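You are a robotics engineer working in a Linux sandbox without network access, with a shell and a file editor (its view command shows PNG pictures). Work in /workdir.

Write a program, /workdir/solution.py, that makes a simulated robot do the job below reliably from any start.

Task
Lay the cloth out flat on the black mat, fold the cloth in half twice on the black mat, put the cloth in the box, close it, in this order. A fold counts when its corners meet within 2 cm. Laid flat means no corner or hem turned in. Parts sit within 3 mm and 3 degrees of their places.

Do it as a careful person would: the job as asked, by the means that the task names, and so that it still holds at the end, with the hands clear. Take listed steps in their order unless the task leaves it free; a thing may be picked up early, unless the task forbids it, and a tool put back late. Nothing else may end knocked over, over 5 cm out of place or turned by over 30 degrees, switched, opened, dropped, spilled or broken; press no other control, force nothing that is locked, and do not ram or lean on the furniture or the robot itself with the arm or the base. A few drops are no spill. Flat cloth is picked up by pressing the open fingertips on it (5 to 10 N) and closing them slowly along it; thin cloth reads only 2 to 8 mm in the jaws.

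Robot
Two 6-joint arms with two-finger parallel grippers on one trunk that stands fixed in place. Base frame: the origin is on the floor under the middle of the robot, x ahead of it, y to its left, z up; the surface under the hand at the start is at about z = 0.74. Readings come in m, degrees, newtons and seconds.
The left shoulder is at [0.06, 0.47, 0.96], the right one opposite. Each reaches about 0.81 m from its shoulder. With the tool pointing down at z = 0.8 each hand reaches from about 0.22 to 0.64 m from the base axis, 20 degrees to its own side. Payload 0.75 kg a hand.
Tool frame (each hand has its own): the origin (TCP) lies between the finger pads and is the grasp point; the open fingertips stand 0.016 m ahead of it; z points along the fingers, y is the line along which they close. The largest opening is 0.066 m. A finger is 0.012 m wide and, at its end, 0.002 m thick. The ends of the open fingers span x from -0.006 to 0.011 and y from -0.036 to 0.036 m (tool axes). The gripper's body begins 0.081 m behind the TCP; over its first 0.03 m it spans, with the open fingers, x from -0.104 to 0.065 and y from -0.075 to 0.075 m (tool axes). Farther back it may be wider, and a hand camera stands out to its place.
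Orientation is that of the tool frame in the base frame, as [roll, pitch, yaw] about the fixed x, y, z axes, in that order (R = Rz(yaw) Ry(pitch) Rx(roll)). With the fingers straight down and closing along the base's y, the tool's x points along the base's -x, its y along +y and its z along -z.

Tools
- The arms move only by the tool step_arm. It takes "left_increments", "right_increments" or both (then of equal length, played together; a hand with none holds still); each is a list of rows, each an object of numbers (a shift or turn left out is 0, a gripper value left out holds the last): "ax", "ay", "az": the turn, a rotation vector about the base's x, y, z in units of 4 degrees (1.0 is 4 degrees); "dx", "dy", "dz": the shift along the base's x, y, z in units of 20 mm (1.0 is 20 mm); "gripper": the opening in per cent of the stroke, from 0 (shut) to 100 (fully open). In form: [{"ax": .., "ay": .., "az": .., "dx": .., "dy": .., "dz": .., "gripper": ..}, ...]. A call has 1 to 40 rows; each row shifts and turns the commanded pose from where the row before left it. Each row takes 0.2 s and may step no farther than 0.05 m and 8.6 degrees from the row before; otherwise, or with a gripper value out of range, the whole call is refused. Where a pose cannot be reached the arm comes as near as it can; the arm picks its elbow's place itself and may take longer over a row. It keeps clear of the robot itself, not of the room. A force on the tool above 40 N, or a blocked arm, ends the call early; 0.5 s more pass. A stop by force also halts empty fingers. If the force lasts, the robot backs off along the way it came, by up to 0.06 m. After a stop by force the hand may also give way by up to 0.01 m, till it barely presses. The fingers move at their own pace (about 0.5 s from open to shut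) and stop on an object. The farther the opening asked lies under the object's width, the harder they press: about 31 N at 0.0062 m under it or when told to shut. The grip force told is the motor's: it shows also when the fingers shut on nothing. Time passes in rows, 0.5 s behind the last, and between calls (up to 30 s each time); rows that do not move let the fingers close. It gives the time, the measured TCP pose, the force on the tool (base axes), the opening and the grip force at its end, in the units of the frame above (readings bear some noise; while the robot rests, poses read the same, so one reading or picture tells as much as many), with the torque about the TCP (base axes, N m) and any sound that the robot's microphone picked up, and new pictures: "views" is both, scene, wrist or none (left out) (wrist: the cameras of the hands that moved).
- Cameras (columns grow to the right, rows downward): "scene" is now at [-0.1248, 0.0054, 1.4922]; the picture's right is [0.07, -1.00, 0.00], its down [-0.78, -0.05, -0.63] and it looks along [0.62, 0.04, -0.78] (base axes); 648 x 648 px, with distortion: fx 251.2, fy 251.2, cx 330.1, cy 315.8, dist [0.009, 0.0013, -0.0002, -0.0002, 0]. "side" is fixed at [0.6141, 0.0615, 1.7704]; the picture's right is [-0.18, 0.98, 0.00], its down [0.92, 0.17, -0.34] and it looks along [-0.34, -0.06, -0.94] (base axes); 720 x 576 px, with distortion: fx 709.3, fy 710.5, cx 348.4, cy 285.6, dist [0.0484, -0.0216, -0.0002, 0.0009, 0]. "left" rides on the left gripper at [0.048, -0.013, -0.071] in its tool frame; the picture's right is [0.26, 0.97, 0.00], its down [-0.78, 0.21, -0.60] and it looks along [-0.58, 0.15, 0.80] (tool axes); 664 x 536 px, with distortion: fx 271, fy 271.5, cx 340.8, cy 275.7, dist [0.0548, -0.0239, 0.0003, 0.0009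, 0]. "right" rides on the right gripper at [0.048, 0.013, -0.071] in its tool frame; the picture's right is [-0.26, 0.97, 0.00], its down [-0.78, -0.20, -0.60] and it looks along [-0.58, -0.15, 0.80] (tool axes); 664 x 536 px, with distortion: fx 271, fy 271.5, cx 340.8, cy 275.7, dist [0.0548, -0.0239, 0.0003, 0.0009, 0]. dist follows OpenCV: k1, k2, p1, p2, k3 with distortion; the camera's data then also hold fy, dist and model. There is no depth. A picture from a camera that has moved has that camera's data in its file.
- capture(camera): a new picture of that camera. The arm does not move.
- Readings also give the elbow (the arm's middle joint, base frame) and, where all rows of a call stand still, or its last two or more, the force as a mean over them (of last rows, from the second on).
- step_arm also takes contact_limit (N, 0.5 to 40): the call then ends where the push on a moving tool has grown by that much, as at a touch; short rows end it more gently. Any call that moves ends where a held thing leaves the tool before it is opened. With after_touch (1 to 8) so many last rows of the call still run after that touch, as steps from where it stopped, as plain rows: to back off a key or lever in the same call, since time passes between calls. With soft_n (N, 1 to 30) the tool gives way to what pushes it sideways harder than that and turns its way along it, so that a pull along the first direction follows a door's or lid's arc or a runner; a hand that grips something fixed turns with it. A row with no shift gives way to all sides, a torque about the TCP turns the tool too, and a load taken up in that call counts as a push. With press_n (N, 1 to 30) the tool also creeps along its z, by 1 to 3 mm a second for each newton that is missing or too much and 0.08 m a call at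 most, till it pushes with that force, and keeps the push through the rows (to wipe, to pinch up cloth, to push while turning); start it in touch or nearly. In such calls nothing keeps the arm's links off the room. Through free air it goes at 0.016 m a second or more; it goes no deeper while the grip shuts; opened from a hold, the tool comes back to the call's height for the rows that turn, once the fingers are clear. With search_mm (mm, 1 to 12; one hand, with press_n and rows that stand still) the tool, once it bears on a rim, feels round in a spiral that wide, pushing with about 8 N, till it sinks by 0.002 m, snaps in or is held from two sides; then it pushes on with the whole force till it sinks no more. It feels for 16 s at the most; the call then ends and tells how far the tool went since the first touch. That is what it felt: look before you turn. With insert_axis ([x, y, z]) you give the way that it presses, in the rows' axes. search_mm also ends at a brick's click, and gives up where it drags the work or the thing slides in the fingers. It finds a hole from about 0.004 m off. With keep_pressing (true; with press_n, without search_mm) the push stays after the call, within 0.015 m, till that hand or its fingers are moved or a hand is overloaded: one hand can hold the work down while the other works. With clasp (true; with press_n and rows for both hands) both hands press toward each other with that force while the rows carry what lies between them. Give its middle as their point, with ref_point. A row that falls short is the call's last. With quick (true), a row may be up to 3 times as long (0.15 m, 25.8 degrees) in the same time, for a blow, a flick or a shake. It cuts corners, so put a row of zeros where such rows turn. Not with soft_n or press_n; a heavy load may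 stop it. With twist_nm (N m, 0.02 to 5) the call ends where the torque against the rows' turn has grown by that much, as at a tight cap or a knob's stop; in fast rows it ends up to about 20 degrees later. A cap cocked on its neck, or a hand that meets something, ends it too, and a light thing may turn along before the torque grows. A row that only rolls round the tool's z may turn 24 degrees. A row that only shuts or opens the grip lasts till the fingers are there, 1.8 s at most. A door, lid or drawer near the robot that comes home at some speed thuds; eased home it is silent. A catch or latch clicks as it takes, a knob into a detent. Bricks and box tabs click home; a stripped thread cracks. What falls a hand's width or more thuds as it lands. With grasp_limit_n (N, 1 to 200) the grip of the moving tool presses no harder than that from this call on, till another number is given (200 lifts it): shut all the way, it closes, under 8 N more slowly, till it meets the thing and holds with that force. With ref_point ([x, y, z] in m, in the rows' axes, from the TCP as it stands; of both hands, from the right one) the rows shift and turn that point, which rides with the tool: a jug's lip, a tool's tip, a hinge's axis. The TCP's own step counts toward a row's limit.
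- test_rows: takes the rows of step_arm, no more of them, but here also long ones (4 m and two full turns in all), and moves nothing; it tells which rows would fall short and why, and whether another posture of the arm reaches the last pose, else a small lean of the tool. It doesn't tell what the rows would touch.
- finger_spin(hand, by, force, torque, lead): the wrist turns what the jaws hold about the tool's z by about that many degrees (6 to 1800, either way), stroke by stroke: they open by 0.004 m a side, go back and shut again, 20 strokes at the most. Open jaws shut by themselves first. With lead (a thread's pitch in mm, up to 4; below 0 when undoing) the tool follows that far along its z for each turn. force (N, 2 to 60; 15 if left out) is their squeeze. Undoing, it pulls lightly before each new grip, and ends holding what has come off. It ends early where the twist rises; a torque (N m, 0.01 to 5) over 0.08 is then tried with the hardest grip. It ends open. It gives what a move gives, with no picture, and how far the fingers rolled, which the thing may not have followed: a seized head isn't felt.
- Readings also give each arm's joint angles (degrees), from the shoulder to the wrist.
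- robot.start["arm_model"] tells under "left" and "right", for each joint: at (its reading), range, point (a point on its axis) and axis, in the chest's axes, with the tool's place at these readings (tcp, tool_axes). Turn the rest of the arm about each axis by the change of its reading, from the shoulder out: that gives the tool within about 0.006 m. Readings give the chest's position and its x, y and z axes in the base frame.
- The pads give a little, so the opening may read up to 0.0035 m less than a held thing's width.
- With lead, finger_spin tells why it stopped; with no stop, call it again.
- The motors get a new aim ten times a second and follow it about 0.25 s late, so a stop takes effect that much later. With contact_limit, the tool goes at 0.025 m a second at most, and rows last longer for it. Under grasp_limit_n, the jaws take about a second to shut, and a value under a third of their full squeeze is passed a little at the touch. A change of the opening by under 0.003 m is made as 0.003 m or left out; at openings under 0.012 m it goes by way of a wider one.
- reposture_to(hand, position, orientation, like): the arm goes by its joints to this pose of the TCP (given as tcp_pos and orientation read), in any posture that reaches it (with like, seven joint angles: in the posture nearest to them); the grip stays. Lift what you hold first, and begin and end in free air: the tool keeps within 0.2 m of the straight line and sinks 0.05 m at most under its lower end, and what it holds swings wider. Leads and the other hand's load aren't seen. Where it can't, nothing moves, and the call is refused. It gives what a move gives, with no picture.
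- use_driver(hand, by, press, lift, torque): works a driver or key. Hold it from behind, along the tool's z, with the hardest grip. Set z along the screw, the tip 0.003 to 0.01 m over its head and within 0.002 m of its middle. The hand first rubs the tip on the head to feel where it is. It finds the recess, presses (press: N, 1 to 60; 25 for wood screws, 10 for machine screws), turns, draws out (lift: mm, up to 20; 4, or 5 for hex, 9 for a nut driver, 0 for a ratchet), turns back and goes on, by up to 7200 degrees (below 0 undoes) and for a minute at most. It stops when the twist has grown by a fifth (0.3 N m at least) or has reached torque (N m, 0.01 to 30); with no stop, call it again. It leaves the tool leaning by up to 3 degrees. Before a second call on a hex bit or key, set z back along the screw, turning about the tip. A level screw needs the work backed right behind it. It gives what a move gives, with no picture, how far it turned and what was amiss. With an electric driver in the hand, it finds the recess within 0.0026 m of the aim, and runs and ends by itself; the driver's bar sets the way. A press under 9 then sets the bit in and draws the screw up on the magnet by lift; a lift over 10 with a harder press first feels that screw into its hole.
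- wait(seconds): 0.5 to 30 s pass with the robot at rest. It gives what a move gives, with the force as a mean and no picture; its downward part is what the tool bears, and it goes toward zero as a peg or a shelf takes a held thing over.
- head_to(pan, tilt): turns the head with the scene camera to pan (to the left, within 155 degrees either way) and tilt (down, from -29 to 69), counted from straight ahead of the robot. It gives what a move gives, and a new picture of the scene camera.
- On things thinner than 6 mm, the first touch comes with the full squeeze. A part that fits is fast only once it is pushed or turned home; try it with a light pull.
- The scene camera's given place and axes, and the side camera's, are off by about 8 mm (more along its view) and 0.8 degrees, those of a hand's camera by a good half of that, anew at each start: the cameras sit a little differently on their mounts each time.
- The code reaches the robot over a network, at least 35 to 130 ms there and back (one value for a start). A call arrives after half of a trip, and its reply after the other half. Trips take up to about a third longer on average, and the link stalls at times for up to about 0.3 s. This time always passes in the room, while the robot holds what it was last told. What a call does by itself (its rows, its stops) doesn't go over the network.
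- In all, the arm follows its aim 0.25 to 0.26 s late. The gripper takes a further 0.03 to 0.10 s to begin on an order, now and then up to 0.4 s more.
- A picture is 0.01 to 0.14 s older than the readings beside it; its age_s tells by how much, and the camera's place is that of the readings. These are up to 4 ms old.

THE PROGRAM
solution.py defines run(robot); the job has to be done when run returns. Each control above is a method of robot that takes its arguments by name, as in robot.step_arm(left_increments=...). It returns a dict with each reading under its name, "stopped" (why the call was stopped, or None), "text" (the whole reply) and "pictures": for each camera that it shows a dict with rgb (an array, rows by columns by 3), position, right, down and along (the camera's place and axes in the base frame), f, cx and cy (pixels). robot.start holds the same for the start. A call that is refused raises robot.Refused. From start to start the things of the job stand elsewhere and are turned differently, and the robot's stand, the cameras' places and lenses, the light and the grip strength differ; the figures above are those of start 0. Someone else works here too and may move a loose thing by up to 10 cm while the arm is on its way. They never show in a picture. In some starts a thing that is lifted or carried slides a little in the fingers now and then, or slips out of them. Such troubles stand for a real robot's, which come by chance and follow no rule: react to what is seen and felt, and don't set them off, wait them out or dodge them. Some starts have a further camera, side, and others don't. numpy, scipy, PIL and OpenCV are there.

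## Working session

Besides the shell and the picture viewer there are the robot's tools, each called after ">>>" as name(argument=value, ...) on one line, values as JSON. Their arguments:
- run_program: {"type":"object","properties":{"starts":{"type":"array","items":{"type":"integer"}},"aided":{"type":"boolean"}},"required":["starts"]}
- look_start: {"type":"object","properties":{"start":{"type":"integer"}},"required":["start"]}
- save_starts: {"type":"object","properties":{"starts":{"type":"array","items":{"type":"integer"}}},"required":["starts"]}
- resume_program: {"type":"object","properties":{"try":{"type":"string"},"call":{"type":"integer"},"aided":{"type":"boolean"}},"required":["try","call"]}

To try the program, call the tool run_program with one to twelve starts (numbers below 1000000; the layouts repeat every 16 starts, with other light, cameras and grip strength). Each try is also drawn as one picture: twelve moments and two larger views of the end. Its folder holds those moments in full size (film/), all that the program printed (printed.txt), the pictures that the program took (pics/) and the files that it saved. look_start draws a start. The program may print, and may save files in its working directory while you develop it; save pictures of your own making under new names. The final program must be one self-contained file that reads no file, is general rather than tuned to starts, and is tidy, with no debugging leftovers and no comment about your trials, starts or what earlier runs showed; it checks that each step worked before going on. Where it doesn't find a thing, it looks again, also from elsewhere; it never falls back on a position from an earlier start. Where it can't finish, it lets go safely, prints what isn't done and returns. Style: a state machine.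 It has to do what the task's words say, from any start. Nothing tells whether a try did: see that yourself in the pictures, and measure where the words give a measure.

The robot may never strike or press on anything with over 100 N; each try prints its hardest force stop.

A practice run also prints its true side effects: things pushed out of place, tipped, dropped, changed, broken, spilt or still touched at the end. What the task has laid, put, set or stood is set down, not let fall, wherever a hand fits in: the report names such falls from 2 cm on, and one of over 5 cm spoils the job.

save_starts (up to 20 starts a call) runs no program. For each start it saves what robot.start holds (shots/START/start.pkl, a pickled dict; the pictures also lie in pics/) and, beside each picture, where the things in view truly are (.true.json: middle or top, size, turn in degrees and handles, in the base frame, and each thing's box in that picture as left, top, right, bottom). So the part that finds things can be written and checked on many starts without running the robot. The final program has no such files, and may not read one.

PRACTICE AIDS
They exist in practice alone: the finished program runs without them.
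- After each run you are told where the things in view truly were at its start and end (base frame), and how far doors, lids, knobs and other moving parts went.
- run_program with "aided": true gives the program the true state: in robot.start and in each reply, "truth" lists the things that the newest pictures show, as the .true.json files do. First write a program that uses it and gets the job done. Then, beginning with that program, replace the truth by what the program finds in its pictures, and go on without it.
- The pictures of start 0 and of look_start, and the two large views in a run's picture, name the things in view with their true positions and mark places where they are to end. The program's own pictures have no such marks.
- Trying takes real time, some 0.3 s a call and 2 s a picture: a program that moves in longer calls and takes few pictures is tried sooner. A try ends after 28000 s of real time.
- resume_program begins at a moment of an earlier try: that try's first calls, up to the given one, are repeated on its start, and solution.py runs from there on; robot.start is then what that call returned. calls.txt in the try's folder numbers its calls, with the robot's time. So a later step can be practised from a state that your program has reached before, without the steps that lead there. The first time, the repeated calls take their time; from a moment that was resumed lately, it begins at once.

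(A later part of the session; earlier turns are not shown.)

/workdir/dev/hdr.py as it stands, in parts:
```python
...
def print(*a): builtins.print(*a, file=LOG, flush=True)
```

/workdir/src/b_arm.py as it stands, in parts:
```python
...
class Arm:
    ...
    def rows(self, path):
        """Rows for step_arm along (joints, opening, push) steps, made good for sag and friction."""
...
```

>>> run_program(starts=[0,1,3,4,5,6,7,9,10,12,13,24], aided=true)

```text
start 0: the program crashed; ended at 245 s after 164 calls; force stops 0; side effects: none; picture: runs/057_start0/film.png
truly, at the start (base frame, m): cloth middle [0.454, 0.008, 0.764], its own corners [[0.368, 0.081, 0.741], [0.45, -0.004, 0.741], [0.454, -0.095, 0.751], [0.493, 0.087, 0.741]], 21% lying open; box top [0.416, 0.294, 0.744], turned -4.0 degrees; cloth box middle [0.416, 0.294, 0.77], turned -4.0 degrees; box lid middle [0.383, -0.254, 0.759], turned 94.0 degrees
truly, at the end (base frame, m): cloth middle [0.465, -0.029, 0.752], its own corners [[0.379, -0.164, 0.746], [0.483, -0.17, 0.741], [0.506, 0.111, 0.741], [0.442, 0.081, 0.748]], 32% lying open; black mat top [0.483, 0.03, 0.74], turned -90.0 degrees; box top [0.409, 0.389, 0.744], turned -6.0 degrees; cloth box middle [0.409, 0.389, 0.77], turned -6.0 degrees; box lid middle [0.36, -0.467, 0.759], turned 89.0 degrees; swabs carton middle [0.723, 0.483, 0.845], turned -92.0 degrees; polish carton middle [0.723, 0.477, 0.775], turned -90.0 degrees
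Traceback (most recent call last):
  File "solution.py", line 1501, in run
    o = E.cloth(); save_state(rig, room, 's%d' % it, S.held)
  File "solution.py", line 1017, in cloth
    views += self.views_from(poses)
             ~~~~~~~~~~~~~~~^^^^^^^
  File "solution.py", line 914, in views_from
    self.rig.swing(poses, rest=2)
    ~~~~~~~~~~~~~~^^^^^^^^^^^^^^^
  File "solution.py", line 393, in swing
    self.play(paths[first])
    ~~~~~~~~~^^^^^^^^^^^^^^
  File "solution.py", line 342, in play
    raise Trouble("an arm fell short of its way")
<run_path>.Trouble: an arm fell short of its way

start 1: the program ran to its end; ended at 329 s after 217 calls; force stops 0; side effects: none; picture: runs/057_start1/film.png
truly, at the start (base frame, m): cloth middle [0.428, 0.006, 0.763], its own corners [[0.342, 0.072, 0.741], [0.4, -0.017, 0.741], [0.429, -0.097, 0.741], [0.507, 0.082, 0.741]], 20% lying open; black mat top [0.483, 0.03, 0.74], turned -90.0 degrees; box top [0.466, 0.338, 0.744], turned 126.0 degrees; cloth box middle [0.466, 0.338, 0.77], turned 126.0 degrees; box lid middle [0.364, -0.271, 0.759], turned 175.0 degrees
truly, at the end (base frame, m): cloth middle [0.395, 0.0, 0.747], its own corners [[0.267, 0.036, 0.741], [0.268, -0.105, 0.741], [0.518, -0.143, 0.742], [0.492, 0.121, 0.767]], 67% lying open; black mat top [0.483, 0.03, 0.74], turned -90.0 degrees; box top [0.413, 0.388, 0.744], turned 126.0 degrees; cloth box middle [0.413, 0.388, 0.77], turned 126.0 degrees; box lid middle [0.365, -0.469, 0.759], turned 180.0 degrees

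start 3: the program ran to its end; ended at 351 s after 218 calls; force stops 1, the hardest at 40 N; side effects: none; picture: runs/057_start3/film.png
truly, at the start (base frame, m): cloth middle [0.488, -0.063, 0.765], its own corners [[0.409, 0.015, 0.741], [0.475, -0.07, 0.741], [0.469, -0.171, 0.741], [0.588, 0.008, 0.741]], 22% lying open; black mat top [0.533, -0.02, 0.74], turned -90.0 degrees; box top [0.421, 0.308, 0.744], turned -88.0 degrees; cloth box middle [0.421, 0.308, 0.77], turned -88.0 degrees; box lid middle [0.482, -0.359, 0.759], turned -97.0 degrees
truly, at the end (base frame, m): cloth middle [0.45, -0.025, 0.745], its own corners [[0.293, 0.122, 0.742], [0.326, -0.165, 0.759], [0.569, -0.154, 0.741], [0.579, 0.108, 0.743]], 83% lying open; black mat top [0.533, -0.02, 0.74], turned -90.0 degrees; box top [0.412, 0.384, 0.744], turned -89.0 degrees; cloth box middle [0.412, 0.384, 0.77], turned -89.0 degrees; box lid middle [0.356, -0.466, 0.759], turned -91.0 degrees

start 4: the program ran to its end; ended at 318 s after 213 calls; force stops 0; side effects: none; picture: runs/057_start4/film.png
truly, at the start (base frame, m): cloth middle [0.455, -0.025, 0.768], its own corners [[0.396, 0.062, 0.741], [0.44, -0.027, 0.741], [0.417, -0.122, 0.741], [0.533, 0.056, 0.75]], 18% lying open; black mat top [0.483, 0.03, 0.74], turned -90.0 degrees; box top [0.463, 0.39, 0.744], turned -78.0 degrees; cloth box middle [0.463, 0.39, 0.77], turned -78.0 degrees; box lid middle [0.455, -0.331, 0.759], turned 24.0 degrees
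truly, at the end (base frame, m): cloth middle [0.406, 0.031, 0.744], its own corners [[0.264, 0.077, 0.741], [0.259, -0.125, 0.741], [0.56, -0.098, 0.741], [0.536, 0.161, 0.741]], 79% lying open; black mat top [0.483, 0.03, 0.74], turned -90.0 degrees; box top [0.463, 0.39, 0.744], turned -78.0 degrees; cloth box middle [0.463, 0.39, 0.77], turned -78.0 degrees; box lid middle [0.353, -0.471, 0.759], turned 0.0 degrees

start 5: the program ran to its end; ended at 402 s after 252 calls; force stops 0; side effects: none; picture: runs/057_start5/film.png
truly, at the start (base frame, m): cloth middle [0.526, 0.017, 0.761], its own corners [[0.444, 0.099, 0.741], [0.504, -0.003, 0.741], [0.536, -0.06, 0.77], [0.565, 0.101, 0.741]], 25% lying open; black mat top [0.533, 0.03, 0.74], turned -90.0 degrees; box top [0.509, 0.263, 0.744], turned 47.0 degrees; cloth box middle [0.509, 0.263, 0.77], turned 47.0 degrees; box lid middle [0.595, -0.219, 0.759], turned -91.0 degrees; head body middle [0.447, -1.04, 0.776], turned -90.0 degrees
truly, at the end (base frame, m): cloth middle [0.37, 0.007, 0.746], its own corners [[0.514, -0.138, 0.742], [0.231, -0.101, 0.777], [0.254, 0.093, 0.757], [0.483, 0.137, 0.741]], 76% lying open; black mat top [0.533, 0.03, 0.74], turned -90.0 degrees; box top [0.4, 0.389, 0.744], turned 46.0 degrees; cloth box middle [0.4, 0.389, 0.77], turned 46.0 degrees; box lid middle [0.354, -0.469, 0.759], turned -90.0 degrees

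start 6: the program ran to its end; ended at 393 s after 249 calls; force stops 0; side effects: none; picture: runs/057_start6/film.png
truly, at the start (base frame, m): cloth middle [0.406, -0.037, 0.765], its own corners [[0.328, 0.036, 0.741], [0.4, -0.056, 0.741], [0.419, -0.141, 0.741], [0.401, 0.059, 0.749]], 19% lying open; black mat top [0.533, -0.02, 0.74], turned -90.0 degrees; box top [0.395, 0.281, 0.744], turned 45.0 degrees; cloth box middle [0.395, 0.281, 0.77], turned 45.0 degrees; box lid middle [0.475, -0.324, 0.759], turned -81.0 degrees
truly, at the end (base frame, m): cloth middle [0.422, -0.024, 0.744], its own corners [[0.27, -0.184, 0.741], [0.272, 0.127, 0.741], [0.569, 0.118, 0.741], [0.577, -0.142, 0.741]], 90% lying open; black mat top [0.533, -0.02, 0.74], turned -90.0 degrees; box top [0.409, 0.384, 0.744], turned 47.0 degrees; cloth box middle [0.409, 0.384, 0.77], turned 47.0 degrees; box lid middle [0.356, -0.469, 0.759], turned -91.0 degrees

start 7: the program ran to its end; ended at 352 s after 229 calls; force stops 0; side effects: none; picture: runs/057_start7/film.png
truly, at the start (base frame, m): cloth middle [0.44, -0.002, 0.765], its own corners [[0.339, 0.046, 0.741], [0.424, -0.017, 0.741], [0.452, -0.08, 0.758], [0.436, 0.087, 0.741]], 22% lying open; black mat top [0.483, -0.02, 0.74], turned -90.0 degrees; box top [0.452, 0.231, 0.744], turned 157.0 degrees; cloth box middle [0.452, 0.231, 0.77], turned 157.0 degrees; box lid middle [0.443, -0.403, 0.759], turned -180.0 degrees
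truly, at the end (base frame, m): cloth middle [0.419, -0.029, 0.744], its own corners [[0.572, 0.067, 0.763], [0.292, -0.035, 0.751], [0.288, -0.166, 0.741], [0.558, -0.151, 0.741]], 74% lying open; black mat top [0.483, -0.02, 0.74], turned -90.0 degrees; box top [0.407, 0.387, 0.744], turned 158.0 degrees; cloth box middle [0.407, 0.387, 0.77], turned 158.0 degrees; box lid middle [0.358, -0.469, 0.759], turned 180.0 degrees

start 9: the program ran to its end; ended at 365 s after 236 calls; force stops 0; side effects: none; picture: runs/057_start9/film.png
truly, at the start (base frame, m): cloth middle [0.506, -0.022, 0.766], its own corners [[0.406, 0.018, 0.741], [0.491, -0.04, 0.741], [0.524, -0.122, 0.742], [0.525, 0.037, 0.741]], 20% lying open; black mat top [0.583, -0.02, 0.74], turned -90.0 degrees; box top [0.535, 0.232, 0.744], turned -21.0 degrees; cloth box middle [0.535, 0.232, 0.77], turned -21.0 degrees; box lid middle [0.549, -0.302, 0.759], turned 18.0 degrees
truly, at the end (base frame, m): cloth middle [0.445, -0.003, 0.744], its own corners [[0.58, 0.135, 0.744], [0.561, -0.148, 0.741], [0.278, -0.138, 0.741], [0.361, 0.115, 0.749]], 83% lying open; black mat top [0.583, -0.02, 0.74], turned -90.0 degrees; box top [0.412, 0.39, 0.744], turned -23.0 degrees; cloth box middle [0.412, 0.39, 0.77], turned -23.0 degrees; box lid middle [0.362, -0.466, 0.759], turned 0.0 degrees

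start 10: the program ran to its end; ended at 346 s after 238 calls; force stops 0; side effects: none; picture: runs/057_start10/film.png
truly, at the start (base frame, m): cloth middle [0.473, 0.01, 0.764], its own corners [[0.381, 0.072, 0.741], [0.45, 0.002, 0.741], [0.474, -0.088, 0.741], [0.546, 0.041, 0.741]], 19% lying open; black mat top [0.583, 0.03, 0.74], turned -90.0 degrees; box top [0.569, 0.252, 0.744], turned 179.0 degrees; cloth box middle [0.569, 0.252, 0.77], turned 179.0 degrees; box lid middle [0.537, -0.27, 0.759], turned 130.0 degrees
truly, at the end (base frame, m): cloth middle [0.454, -0.04, 0.746], its own corners [[0.278, 0.081, 0.741], [0.583, 0.125, 0.741], [0.54, -0.166, 0.741], [0.34, -0.169, 0.741]], 80% lying open; black mat top [0.583, 0.03, 0.74], turned -90.0 degrees; box top [0.413, 0.381, 0.744], turned 178.0 degrees; cloth box middle [0.413, 0.381, 0.77], turned 178.0 degrees; box lid middle [0.354, -0.475, 0.759], turned 90.0 degrees

start 12: the program crashed; ended at 144 s after 95 calls; force stops 0; side effects: none; picture: runs/057_start12/film.png
truly, at the start (base frame, m): cloth middle [0.523, 0.007, 0.763], its own corners [[0.438, 0.077, 0.741], [0.51, -0.01, 0.741], [0.509, -0.085, 0.743], [0.551, 0.115, 0.746]], 19% lying open; black mat top [0.583, -0.02, 0.74], turned -90.0 degrees; box top [0.458, 0.263, 0.744], turned 119.0 degrees; cloth box middle [0.458, 0.263, 0.77], turned 119.0 degrees; box lid middle [0.53, -0.327, 0.759], turned 142.0 degrees
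truly, at the end (base frame, m): cloth middle [0.472, 0.035, 0.761], its own corners [[0.456, 0.081, 0.79], [0.503, 0.113, 0.741], [0.446, -0.124, 0.741], [0.54, 0.128, 0.745]], 24% lying open; black mat top [0.583, -0.02, 0.74], turned -90.0 degrees; box top [0.403, 0.384, 0.744], turned 118.0 degrees; cloth box middle [0.403, 0.384, 0.77], turned 118.0 degrees; box lid middle [0.353, -0.472, 0.759], turned 180.0 degrees; swabs carton middle [0.823, 0.433, 0.845], turned -92.0 degrees; polish carton middle [0.823, 0.427, 0.775], turned -90.0 degrees
Traceback (most recent call last):
  File "solution.py", line 1501, in run
    o = E.cloth(); save_state(rig, room, 's%d' % it, S.held)
  File "solution.py", line 1017, in cloth
    views += self.views_from(poses)
             ~~~~~~~~~~~~~~~^^^^^^^
  File "solution.py", line 914, in views_from
    self.rig.swing(poses, rest=2)
    ~~~~~~~~~~~~~~^^^^^^^^^^^^^^^
  File "solution.py", line 393, in swing
    self.play(paths[first])
    ~~~~~~~~~^^^^^^^^^^^^^^
  File "solution.py", line 342, in play
    raise Trouble("an arm fell short of its way")
<run_path>.Trouble: an arm fell short of its way

start 13: the program ran to its end; ended at 415 s after 251 calls; force stops 0; side effects: none; picture: runs/057_start13/film.png
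truly, at the start (base frame, m): cloth middle [0.499, -0.037, 0.764], its own corners [[0.409, 0.034, 0.741], [0.478, -0.05, 0.741], [0.505, -0.149, 0.741], [0.538, 0.042, 0.741]], 21% lying open; black mat top [0.533, -0.02, 0.74], turned -90.0 degrees; box top [0.517, 0.269, 0.744], turned -167.0 degrees; cloth box middle [0.517, 0.269, 0.77], turned -167.0 degrees; box lid middle [0.633, -0.274, 0.759], turned 101.0 degrees
truly, at the end (base frame, m): cloth middle [0.494, -0.069, 0.748], its own corners [[0.335, -0.072, 0.745], [0.444, -0.154, 0.745], [0.408, -0.064, 0.741], [0.549, 0.119, 0.741]], 48% lying open; black mat top [0.533, -0.02, 0.74], turned -90.0 degrees; box top [0.4, 0.378, 0.744], turned -170.0 degrees; cloth box middle [0.4, 0.378, 0.77], turned -170.0 degrees; box lid middle [0.355, -0.47, 0.759], turned 90.0 degrees

start 24: the program ran to its end; ended at 342 s after 211 calls; force stops 0; side effects: none; picture: runs/057_start24/film.png
truly, at the start (base frame, m): cloth middle [0.515, 0.004, 0.765], its own corners [[0.417, 0.065, 0.741], [0.496, -0.016, 0.741], [0.524, -0.073, 0.741], [0.528, 0.066, 0.741]], 20% lying open; black mat top [0.533, -0.02, 0.74], turned -90.0 degrees; box top [0.467, 0.376, 0.744], turned -169.0 degrees; cloth box middle [0.467, 0.376, 0.77], turned -169.0 degrees; box lid middle [0.484, -0.312, 0.759], turned 31.0 degrees
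truly, at the end (base frame, m): cloth middle [0.388, 0.002, 0.744], its own corners [[0.23, -0.139, 0.741], [0.543, -0.14, 0.741], [0.53, 0.16, 0.754], [0.247, 0.099, 0.741]], 87% lying open; black mat top [0.533, -0.02, 0.74], turned -90.0 degrees; box top [0.467, 0.376, 0.744], turned -169.0 degrees; cloth box middle [0.467, 0.376, 0.77], turned -169.0 degrees; box lid middle [0.359, -0.471, 0.759], turned 0.0 degrees
```

```bash
cd /workdir; cat > dev/sh3.py <<'P'
import sys,glob,cv2,numpy as np
W=int(sys.argv[1]); sl=eval('np.s_[%s]'%sys.argv[2]); rows=[]
for r in sys.argv[3:]:
    for d in sorted(glob.glob('/workdir/runs/%s*'%r),key=lambda d:int(d.split('start')[1])):
        F=sorted(glob.glob(d+'/shot*.png'),key=lambda x:int(x.split('shot')[-1][:-4]))[sl]
        I=[cv2.resize(cv2.imread(f),(W,W),interpolation=cv2.INTER_AREA) for f in F]
        if I: cv2.putText(I[0],d.split('start')[1],(3,W-5),0,0.6,(255,255,255),2); rows.append(I)
n=max(map(len,rows))
cv2.imwrite('/workdir/view/m.png',np.vstack([np.hstack(r+[np.zeros((W,W,3),np.uint8)]*(n-len(r))) for r in rows])); print(len(rows),n)
P
python3 dev/sh3.py 200 : 057; for s in 0 1 3 4 5 6 7 9 10 12 13 24; do echo == $s; grep -E "STYLE|CHOSEN|PINCH|SPAN|TROUBLE|STOP" runs/057_start$s/log.txt | W=130 dev/lg | grep -v "left the tool" | sed "s/'left'/L/g; s/'right'/R/g; s/CHOSEN//; s/ PINCH//" | cut -c1-110| tr '\n' ' ' | sed 's/ \[(L/\n[(L/g; s/ \[(R/\n[(R/g'; echo; done
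```

```text
12 7
== 0
STYLE 1 
[(L, 'c0/5mm', (2.4)), (R, 'c2/5mm', (1.6))] [(149, 0, 7), (21, 6, 13)]  {L: (0.0029, 0), R: (0.0025, 6)} SPAN 0.343 [0.0029, 0.0026] 
[(L, 'c3/1mm', (4.8)), (R, 'c2/4mm', (2.5))] [(-2, 0, 2), (77, 0, 4)]  {L: (0.0029, 0), R: (0.0016, 0)} SPAN 0.217 [0.0029, 0.0013] 
[(L, 'c1/7mm', (5.0)), (R, 'c0/2mm', (3.7))] [(46, 12, 12), (133, 24, 25)]  {L: (0.0022, 12), R: (0.0023, 24)}  STOP t=236 row 24 (row 24: the arm is stretched; short by 0.01 m and 3.0 degrees) TROUBLE an arm fell short of its way  STOP t=244 stopped in row 17 (left hand): the arm was blocked; the commanded pose is now the measured one  STOP t=245 row 1 (row 1: joint 3, 5 at its end (1 is at the shoulder); short by 0.02 m and 2.0 degrees) row 1 
== 1
STYLE 0 
[(L, 'c3/5mm', (1.9)), (R, 'c2/1mm', (2.1))] [(56, 18, 19), (13, 12, 20)]  {L: (0.0022, 18), R: (0.0022, 12)} SPAN 0.17 [0.0022, 0.0022] 
[(L, 'c0/60mm', (3.2)), (R, 'c1/1mm', (2.6))] [(144, 12, 19), (37, 12, 19)]  {L: (0.0, 12), R: (0.0019, 12)} 
[(L, 'c0/54mm', (2.6)), (R, 'c1/17mm', (6.9))] [(125, 6, 12), (26, 18, 26)]  {L: (0.0034, 6), R: (0.0022, 18)} SPAN 0.135 [0.0034, 0.0022] 
[(L, 'c3/4mm', (1.4)), (R, 'c2/2mm', (1.9))] [(98, 0, 3), (123, 0, 0)]  {L: (0.0047, 0), R: (0.0, 0)} 
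[(L, 'c3/1mm', (1.9)), (R, 'c2/4mm', (2.7))] [(81, 0, 2), (124, 0, 0)]  {L: (0.0, 0), R: (0.0, 0)} 
[(L, 'c3/5mm', (4.8)), (R, 'c2/5mm', (2.6))] [(109, 0, 4), (128, 0, 0)]  {L: (0.0, 0), R: (0.0019, 0)} 
== 3
STYLE 1  STOP t=77 stopped in row 5 (right hand): the force on the tool passed its limit at 40 N (the readings are fro 
[(L, 'c3/2mm', (2.8)), (R, 'c2/4mm', (4.2))] [(54, 42, 43), (30, 6, 12)]  {L: (0.0021, 42), R: (0.0024, 6)} SPAN 0.171 [0.0021, 0.0032] 
[(L, 'c0/64mm', (0.6)), (R, 'c1/8mm', (1.2))] [(132, 6, 13), (211, 18, 22)]  {L: (0.0, 6), R: (0.0021, 18)} 
[(L, 'c0/73mm', (1.4)), (R, 'c1/3mm', (6.2))] [(143, 6, 22), (29, 12, 20)]  {L: (0.0021, 6), R: (0.0018, 12)} SPAN 0.142 [0.0021, 0.0018] 
[(L, 'c3/9mm', (4.3)), (R, 'c2/8mm', (0.7))] [(50, 6, 6), (134, 0, 0)]  {L: (0.0021, 6), R: (0.0, 0)} 
[(L, 'c3/4mm', (2.2)), (R, 'c2/4mm', (2.2))] [(76, 0, 2), (125, 0, 0)]  {L: (0.0024, 0), R: (0.0, 0)} 
[(L, 'c3/2mm', (3.8)), (R, 'c2/4mm', (2.7))] [(84, 6, 8), (124, 0, 0)]  {L: (0.0024, 6), R: (0.0021, 0)} SPAN 0.209 [0.0028, 0.0024] 
== 4
STYLE 0 
[(L, 'c3/1mm', (2.9)), (R, 'c2/5mm', (3.9))] [(59, 18, 19), (1, 12, 21)]  {L: (0.002, 18), R: (0.0014, 12)} SPAN 0.219 [0.0027, 0.0015] 
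[(L, 'c0/3mm', (3.8)), (R, 'c1/4mm', (1.5))] [(89, 0, 4), (223, 6, 11)]  {L: (0.0026, 0), R: (0.002, 6)} SPAN 0.183 [0.0026, 0.002] 
[(L, 'c3/8mm', (2.8)), (R, 'c2/4mm', (1.4))] [(88, 0, 2), (138, 6, 7)]  {L: (0.0026, 0), R: (0.0, 6)} 
[(L, 'c3/9mm', (2.6)), (R, 'c2/5mm', (3.7))] [(78, 0, 2), (142, 6, 7)]  {L: (0.0026, 0), R: (0.0, 6)} 
[(L, 'c3/4mm', (2.2)), (R, 'c2/4mm', (2.4))] [(70, 0, 1), (131, 6, 6)]  {L: (0.0031, 0), R: (0.0, 6)} 
[(L, 'c3/4mm', (3.5)), (R, 'c2/4mm', (2.6))] [(90, 0, 2), (141, 12, 13)]  {L: (0.0024, 0), R: (0.0, 12)} 
== 5
STYLE 1 
[(L, 'c0/8mm', (3.2))] [(-28, 0, 5)]  {L: (0.0023, 0)} 
[(L, 'c3/8mm', (2.3)), (R, 'c0/14mm', (1.5))] [(71, 0, 2), (119, 30, 33)]  {L: (0.0027, 0), R: (0.0084, 30)}  STOP t=194 row 28 (row 28: the arm is stretched; short by 0.011 m and 3.0 degrees) TROUBLE an arm fell short of its way 
[(L, 'c2/9mm', (1.3)), (R, 'c1/21mm', (1.6))] [(37, 30, 39), (28, 12, 19)]  {L: (0.0019, 30), R: (0.0026, 12)} SPAN 0.222 [0.0019, 0.0026] 
[(L, 'c3/6mm', (2.4)), (R, 'c0/117mm', (3.5))] [(33, 18, 19), (-27, 12, 23)]  {L: (0.0016, 18), R: (0.0041, 12)} SPAN 0.146 [0.0016, 0.0041] 
[(L, 'c2/4mm', (4.4)), (R, 'c1/45mm', (1.4))] [(136, 12, 19), (45, 6, 21)]  {L: (0.0018, 12), R: (0.0023, 6)} SPAN 0.237 [0.0016, 0.0023] 
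[(L, 'c3/18mm', (4.1)), (R, 'c0/5mm', (0.9))] [(51, 0, 0), (131, 0, 0)]  {L: (0.0023, 0), R: (0.0, 0)} 
== 6
STYLE 2 
[(L, 'c0/1mm', (1.6)), (R, 'c2/3mm', (4.1))] [(-72, 12, 19), (99, 18, 20)]  {L: (0.0083, 12), R: (0.0018, 18)} SPAN 0.331 [0.0086, 0.0018] 
[(L, 'c1/2mm', (1.6)), (R, 'c2/58mm', (1.5))] [(50, 18, 19), (203, 0, 4)]  {L: (0.0028, 18), R: (0.0022, 0)} SPAN 0.25 [0.0035, 0.0022] 
[(L, 'c1/13mm', (1.0)), (R, 'c0/3mm', (1.1))] [(-1, 18, 31), (185, 12, 14)]  {L: (0.0024, 18), R: (0.0022, 12)}  STOP t=254 row 17 (row 17: the arm is stretched; short by 0.007 m and 3.0 degrees) TROUBLE an arm fell short of its way 
[(L, 'c1/14mm', (2.8)), (R, 'c0/10mm', (0.7))] [(116, 0, 5), (68, 0, 5)]  {L: (0.0028, 0), R: (0.0029, 0)} SPAN 0.202 [0.0029, 0.0028] 
[(L, 'c2/0mm', (2.1)), (R, 'c3/3mm', (3.2))] [(90, 6, 9), (83, 0, 3)]  {L: (0.0023, 6), R: (0.0023, 0)} SPAN 0.23 [0.0023, 0.0023] 
[(L, 'c1/2mm', (4.5)), (R, 'c0/4mm', (1.2))] [(85, 0, 4), (93, 0, 3)]  {L: (0.0, 0), R: (0.0, 0)} 
== 7
STYLE 2 
[(L, 'c0/9mm', (2.3)), (R, 'c3/135mm', (3.4))] [(52, 30, 40), (137, 36, 36)]  {L: (0.0024, 30), R: (0.0019, 36)} SPAN 0.256 [0.0024, 0.0019] 
[(L, 'c1/4mm', (3.1)), (R, 'c2/16mm', (2.8))] [(99, 0, 4), (108, 0, 1)]  {L: (0.0026, 0), R: (0.0, 0)} 
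[(L, 'c1/6mm', (1.5)), (R, 'c2/6mm', (4.2))] [(93, 0, 4), (98, 0, 2)]  {L: (0.0082, 0), R: (0.0, 0)} 
[(L, 'c1/5mm', (1.6)), (R, 'c2/12mm', (2.6))] [(82, 0, 12), (100, 6, 8)]  {L: (0.0024, 0), R: (0.0, 6)} 
[(L, 'c1/17mm', (5.3)), (R, 'c2/1mm', (2.1))] [(-53, 12, 27), (111, 12, 22)]  {L: (0.0019, 12), R: (0.0019, 12)} SPAN 0.169 [0.0019, 0.0022] 
[(L, 'c0/53mm', (2.7)), (R, 'c3/15mm', (2.8))] [(79, 24, 35), (118, 36, 46)]  {L: (0.0019, 24), R: (0.0019, 36)} SPAN 0.222 [0.0022, 0.0019] 
== 9
STYLE 0 
[(L, 'c0/43mm', (4.2)), (R, 'c2/4mm', (3.9))] [(-116, 18, 28), (76, 12, 33)]  {L: (0.0031, 18), R: (0.0, 12)} 
[(L, 'c0/36mm', (2.5)), (R, 'c2/3mm', (2.8))] [(95, 24, 28), (75, 12, 25)]  {L: (0.0026, 24), R: (0.0018, 12)} SPAN 0.315 [0.0026, 0.0018] 
[(L, 'c0/6mm', (2.9)), (R, 'c1/7mm', (1.4))] [(-41, 0, 5), (193, 24, 27)]  {L: (0.0, 0), R: (0.0021, 24)} 
[(L, 'c0/5mm', (1.7)), (R, 'c1/8mm', (2.6))] [(-52, 0, 6), (192, 24, 27)]  {L: (0.0021, 0), R: (0.0018, 24)} SPAN 0.252 [0.0021, 0.0016] 
[(L, 'c3/5mm', (5.5)), (R, 'c2/4mm', (1.7))] [(-46, 0, 6), (216, 0, 5)]  {L: (0.0018, 0), R: (0.0, 0)} 
[(L, 'c3/28mm', (5.9)), (R, 'c2/3mm', (2.0))] [(-37, 0, 5), (218, 0, 5)]  {L: (0.0018, 0), R: (0.0, 0)} 
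== 10
STYLE 2 
[(L, 'c0/8mm', (2.5)), (R, 'c2/29mm', (2.0))] [(150, 0, 16), (150, 18, 19)]  {L: (0.0018, 0), R: (0.0024, 18)} SPAN 0.343 [0.0018, 0.0022] 
[(L, 'c1/3mm', (1.9)), (R, 'c2/42mm', (1.4))] [(51, 24, 25), (184, 0, 3)]  {L: (0.0022, 24), R: (0.0029, 0)} SPAN 0.246 [0.0022, 0.0026] 
[(L, 'c0/3mm', (2.0)), (R, 'c3/3mm', (6.0))] [(92, 0, 4), (108, 0, 2)]  {L: (0.0, 0), R: (0.0, 0)} 
[(L, 'c0/2mm', (1.8)), (R, 'c3/3mm', (5.6))] [(96, 0, 4), (109, 0, 2)]  {L: (0.0, 0), R: (0.0022, 0)} 
[(L, 'c0/2mm', (1.3)), (R, 'c3/4mm', (3.1))] [(103, 0, 5), (104, 0, 2)]  {L: (0.0, 0), R: (0.0022, 0)} 
[(L, 'c0/4mm', (1.7)), (R, 'c3/6mm', (2.1))] [(99, 0, 5), (112, 0, 2)]  {L: (0.0, 0), R: (0.002, 0)} 
== 12
STYLE 1 
[(L, 'c0/6mm', (1.4)), (R, 'c1/105mm', (3.8))] [(151, 12, 19), (151, 36, 37)]  {L: (0.005, 12), R: (0.0031, 36)}  STOP t=135 row 29 (row 29: the arm is stretched; short by 0.007 m and 3.0 degrees) TROUBLE an arm fell short of its way  STOP t=143 stopped in row 15 (left hand): the arm was blocked; the commanded pose is now the measured one  STOP t=144 row 1 (row 1: joint 5 at its end (1 is at the shoulder); short by 0.035 m and 2.0 degrees) row 1 ( 
== 13
STYLE 2 
[(L, 'c3/62mm', (2.1)), (R, 'c2/12mm', (4.0))] [(32, 42, 52), (6, 6, 23)]  {L: (0.0019, 42), R: (0.003, 6)} SPAN 0.173 [0.0019, 0.0033] 
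[(L, 'c3/47mm', (1.9)), (R, 'c0/7mm', (0.7))] [(18, 36, 47), (147, 6, 7)]  {L: (0.0015, 36), R: (0.0, 6)} 
[(L, 'c0/7mm', (1.1)), (R, 'c1/47mm', (4.3))] [(84, 18, 30), (95, 24, 27)]  {L: (0.0019, 18), R: (0.0, 24)} 
[(L, 'c0/7mm', (1.3)), (R, 'c1/21mm', (6.6))] [(110, 6, 11), (143, 12, 12)]  {L: (0.0022, 6), R: (0.0015, 12)} SPAN 0.185 [0.0037, 0.0015] 
[(L, 'c3/7mm', (0.5)), (R, 'c1/11mm', (1.2))] [(81, 30, 32), (67, 0, 5)]  {L: (0.0022, 30), R: (0.0022, 0)} SPAN 0.276 [0.003, 0.0022] 
[(L, 'c0/11mm', (1.4)), (R, 'c1/72mm', (3.6))] [(-5, 18, 20), (89, 0, 2)]  {L: (0.0, 18), R: (0.0019, 0)} 
== 24
STYLE 0 
[(L, 'c3/87mm', (4.1)), (R, 'c2/2mm', (3.6))] [(37, 42, 43), (177, 30, 51)]  {L: (0.0027, 42), R: (0.0024, 30)} SPAN 0.133 [0.0034, 0.0025] 
[(L, 'c3/5mm', (6.8)), (R, 'c0/0mm', (1.2))] [(79, 6, 8), (137, 0, 1)]  {L: (0.0033, 6), R: (0.0, 0)} 
[(L, 'c0/1mm', (2.3)), (R, 'c1/2mm', (2.6))] [(-23, 24, 28), (50, 6, 12)]  {L: (0.0002, 24), R: (0.0025, 6)} 
[(L, 'c3/4mm', (6.1)), (R, 'c0/2mm', (2.0))] [(69, 6, 7), (147, 0, 0)]  {L: (0.0025, 6), R: (0.0, 0)} 
[(L, 'c0/2mm', (1.0)), (R, 'c2/17mm', (2.3))] [(-31, 0, 4), (134, 18, 18)]  {L: (0.0, 0), R: (0.0027, 18)} 
[(L, 'c3/3mm', (5.9)), (R, 'c0/1mm', (1.4))] [(86, 12, 14), (150, 0, 0)]  {L: (0.0041, 12), R: (0.0022, 0)} SPAN 0.199 [0.0026, 0.0023] 
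```

View /workdir/view/m.png

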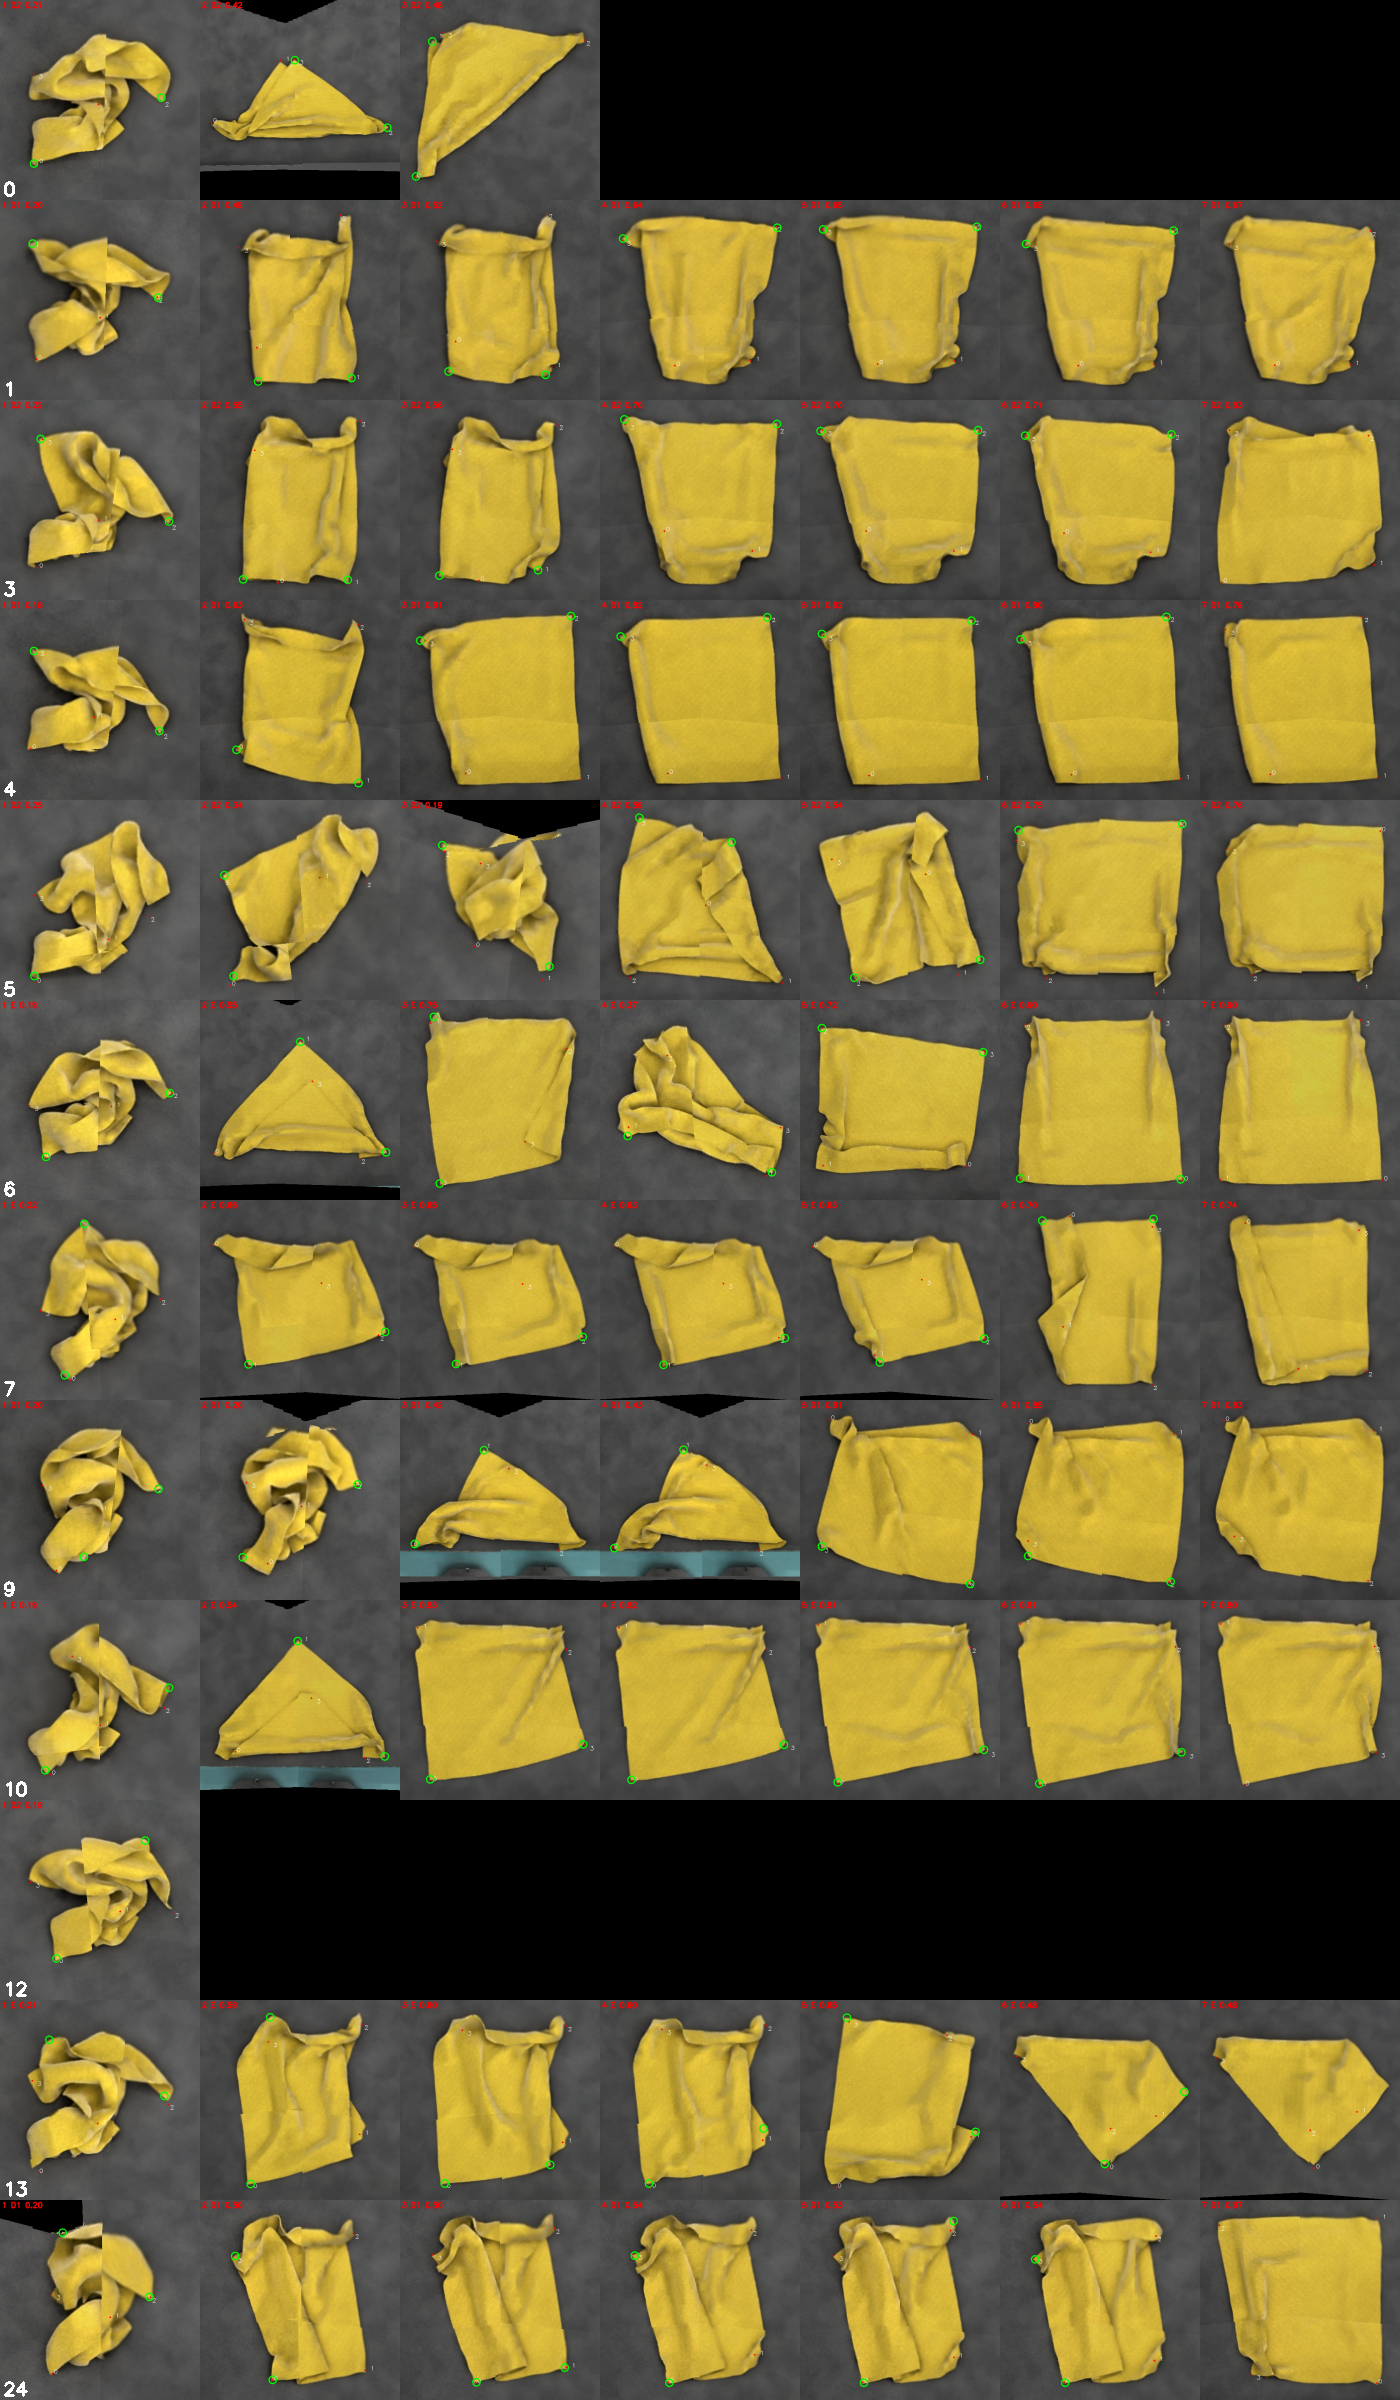

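```bash
cd /workdir; tail -9 runs/057_start0/trace.txt | cut -c1-260; tail -9 runs/057_start12/trace.txt | cut -c1-260; grep -B3 -A3 "40 N" runs/057_start3/trace.txt | cut -c1-200; tail -3 runs/057_start12/calls.txt | cut -c1-400
```

```text
225.3 2 rub<pinch<step l [0.549 0.088 0.745] o0.0187 f[-10.   6.   7.] r [0.347 0.122 0.747] o0.0181 f[-2. -5.  0.] 
226.9 4 rub<pinch<step l [0.549 0.091 0.745] o0.0022 f[ 3. -5.  4.] r [0.349 0.123 0.748] o0.0022 f[-0. -1.  2.] 
227.9 2 rub<pinch<step l [0.55  0.091 0.745] o0.0022 f[-13.   8.   9.] r [0.349 0.122 0.748] o0.0022 f[ 6.  8. -2.] 
229.1 3 follow<keep_going<pinch<step l [0.553 0.088 0.761] o0.0022 f[ 0. -1. -2.] r [0.357 0.129 0.783] o0.0023 f[ 5.  4. -4.] 
236.3 25 follow<keep_going<carry<lay<step l [0.478 0.068 1.067] o0.0022 f[ 1. -2. -2.] r [ 0.467 -0.1    1.071] o0.0021 f[-1.  1. -2.] row 24 (row 24: the arm is stretched; short by 0.01 m and 3.0 degrees)
238.1 4 let_go l [0.478 0.068 1.069] o0.0402 f[ 3. -3. -1.] r [ 0.466 -0.102  1.075] o0.0400 f[ 0.  1. -2.] 
239.9 6 follow<keep_going<lift_off<let_go l [0.475 0.071 1.172] o0.0402 f[ 1. -3.  1.] r [ 0.466 -0.103  1.176] o0.0400 f[3. 3. 3.] 
244.4 17 swing<park<lookouts<cloth l [0.55  0.355 1.076] o0.0000 f[-5.  1. -3.] r [ 0.554 -0.357  1.071] o0.0000 f[-4. -1. -4.] stopped in row 17 (left hand): the arm was blocked; the commanded pose is now the measured one
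245.4 11 swing<views_from<cloth l [0.548 0.336 1.071] o0.0000 f[-1.  0. -3.] r [ 0.554 -0.357  1.071] o0.0000 f[-4. -2. -3.] row 1 (row 1: joint 3, 5 at its end (1 is at the shoulder); short by 0.02 m and 2.0 degrees) row 1 (row 1: joint 3, 5 at its end (1 is 
122.5 2 rub<pinch<step l [0.479 0.058 0.744] o0.0199 f[-6.  4.  1.] r [ 0.575 -0.027  0.751] o0.0199 f[-7. -6.  2.] 
124.3 4 rub<pinch<step l [0.478 0.06  0.748] o0.0050 f[ 3. -3. -2.] r [ 0.574 -0.025  0.756] o0.0031 f[ 9.  7. -1.] 
125.2 2 rub<pinch<step l [0.479 0.06  0.748] o0.0050 f[-6.  5.  3.] r [ 0.574 -0.025  0.756] o0.0031 f[ 6.  5. -1.] 
126.4 3 follow<keep_going<pinch<step l [0.482 0.054 0.778] o0.0050 f[-0.  0. -3.] r [ 0.582 -0.018  0.785] o0.0031 f[-2. -1. -4.] 
134.8 31 follow<keep_going<carry<lay<step l [0.472 0.039 1.062] o0.0048 f[ 4. -3. -0.] r [ 0.483 -0.079  1.061] o0.0028 f[ 3.  4. -1.] row 29 (row 29: the arm is stretched; short by 0.007 m and 3.0 degrees)
136.9 4 let_go l [0.472 0.039 1.066] o0.0398 f[ 2. -2. -1.] r [ 0.479 -0.082  1.08 ] o0.0398 f[ 0.  0. -1.] 
138.8 6 follow<keep_going<lift_off<let_go l [0.468 0.042 1.176] o0.0398 f[ 4. -4.  6.] r [ 0.482 -0.08   1.156] o0.0398 f[4. 2. 3.] 
142.8 15 swing<park<lookouts<cloth l [0.557 0.348 1.046] o0.0000 f[14. -2.  8.] r [ 0.562 -0.358  1.079] o0.0000 f[-5. -1. -4.] stopped in row 15 (left hand): the arm was blocked; the commanded pose is now the measured one
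143.8 11 swing<views_from<cloth l [0.557 0.346 1.044] o0.0000 f[-4.  1. -3.] r [ 0.558 -0.331  1.073] o0.0000 f[5. 0. 2.] row 1 (row 1: joint 5 at its end (1 is at the shoulder); short by 0.035 m and 2.0 degrees) row 1 (row 1: joint 3, 5 at its end (1 is at th
70.6 2 follow<go<settle<grasp<take_lid<move_lid r [ 0.484 -0.356  0.757] o0.0504 f[ 4.  1. -4.] 
72.2 4 jaws<grasp<take_lid<move_lid<clear r [ 0.484 -0.356  0.758] o0.0175 f[ 4.  1. -1.] 
75.6 14 follow<move_lid<clear r [ 0.362 -0.469  0.777] o0.0175 f[6. 1. 0.] 
77.1 5 follow<go<move_lid<clear r [ 0.363 -0.469  0.771] o0.0175 f[-2.  1.  3.] stopped in row 5 (right hand): the force on the tool passed its limit at 40 N (the readings are from after the stop); th
78.7 4 jaws<release<move_lid<clear r [ 0.362 -0.469  0.771] o0.0504 f[-1.  0.  0.] 
80.5 6 follow<release<move_lid<clear r [ 0.367 -0.469  0.885] o0.0504 f[-1. -0. -3.] 
83.5 12 swing<park<clear r [ 0.309 -0.42   1.007] o0.0504 f[ 0. -0. -4.] 
93 142.8 s step_arm
94 142.9 s capture
95 143.8 s step_arm
```

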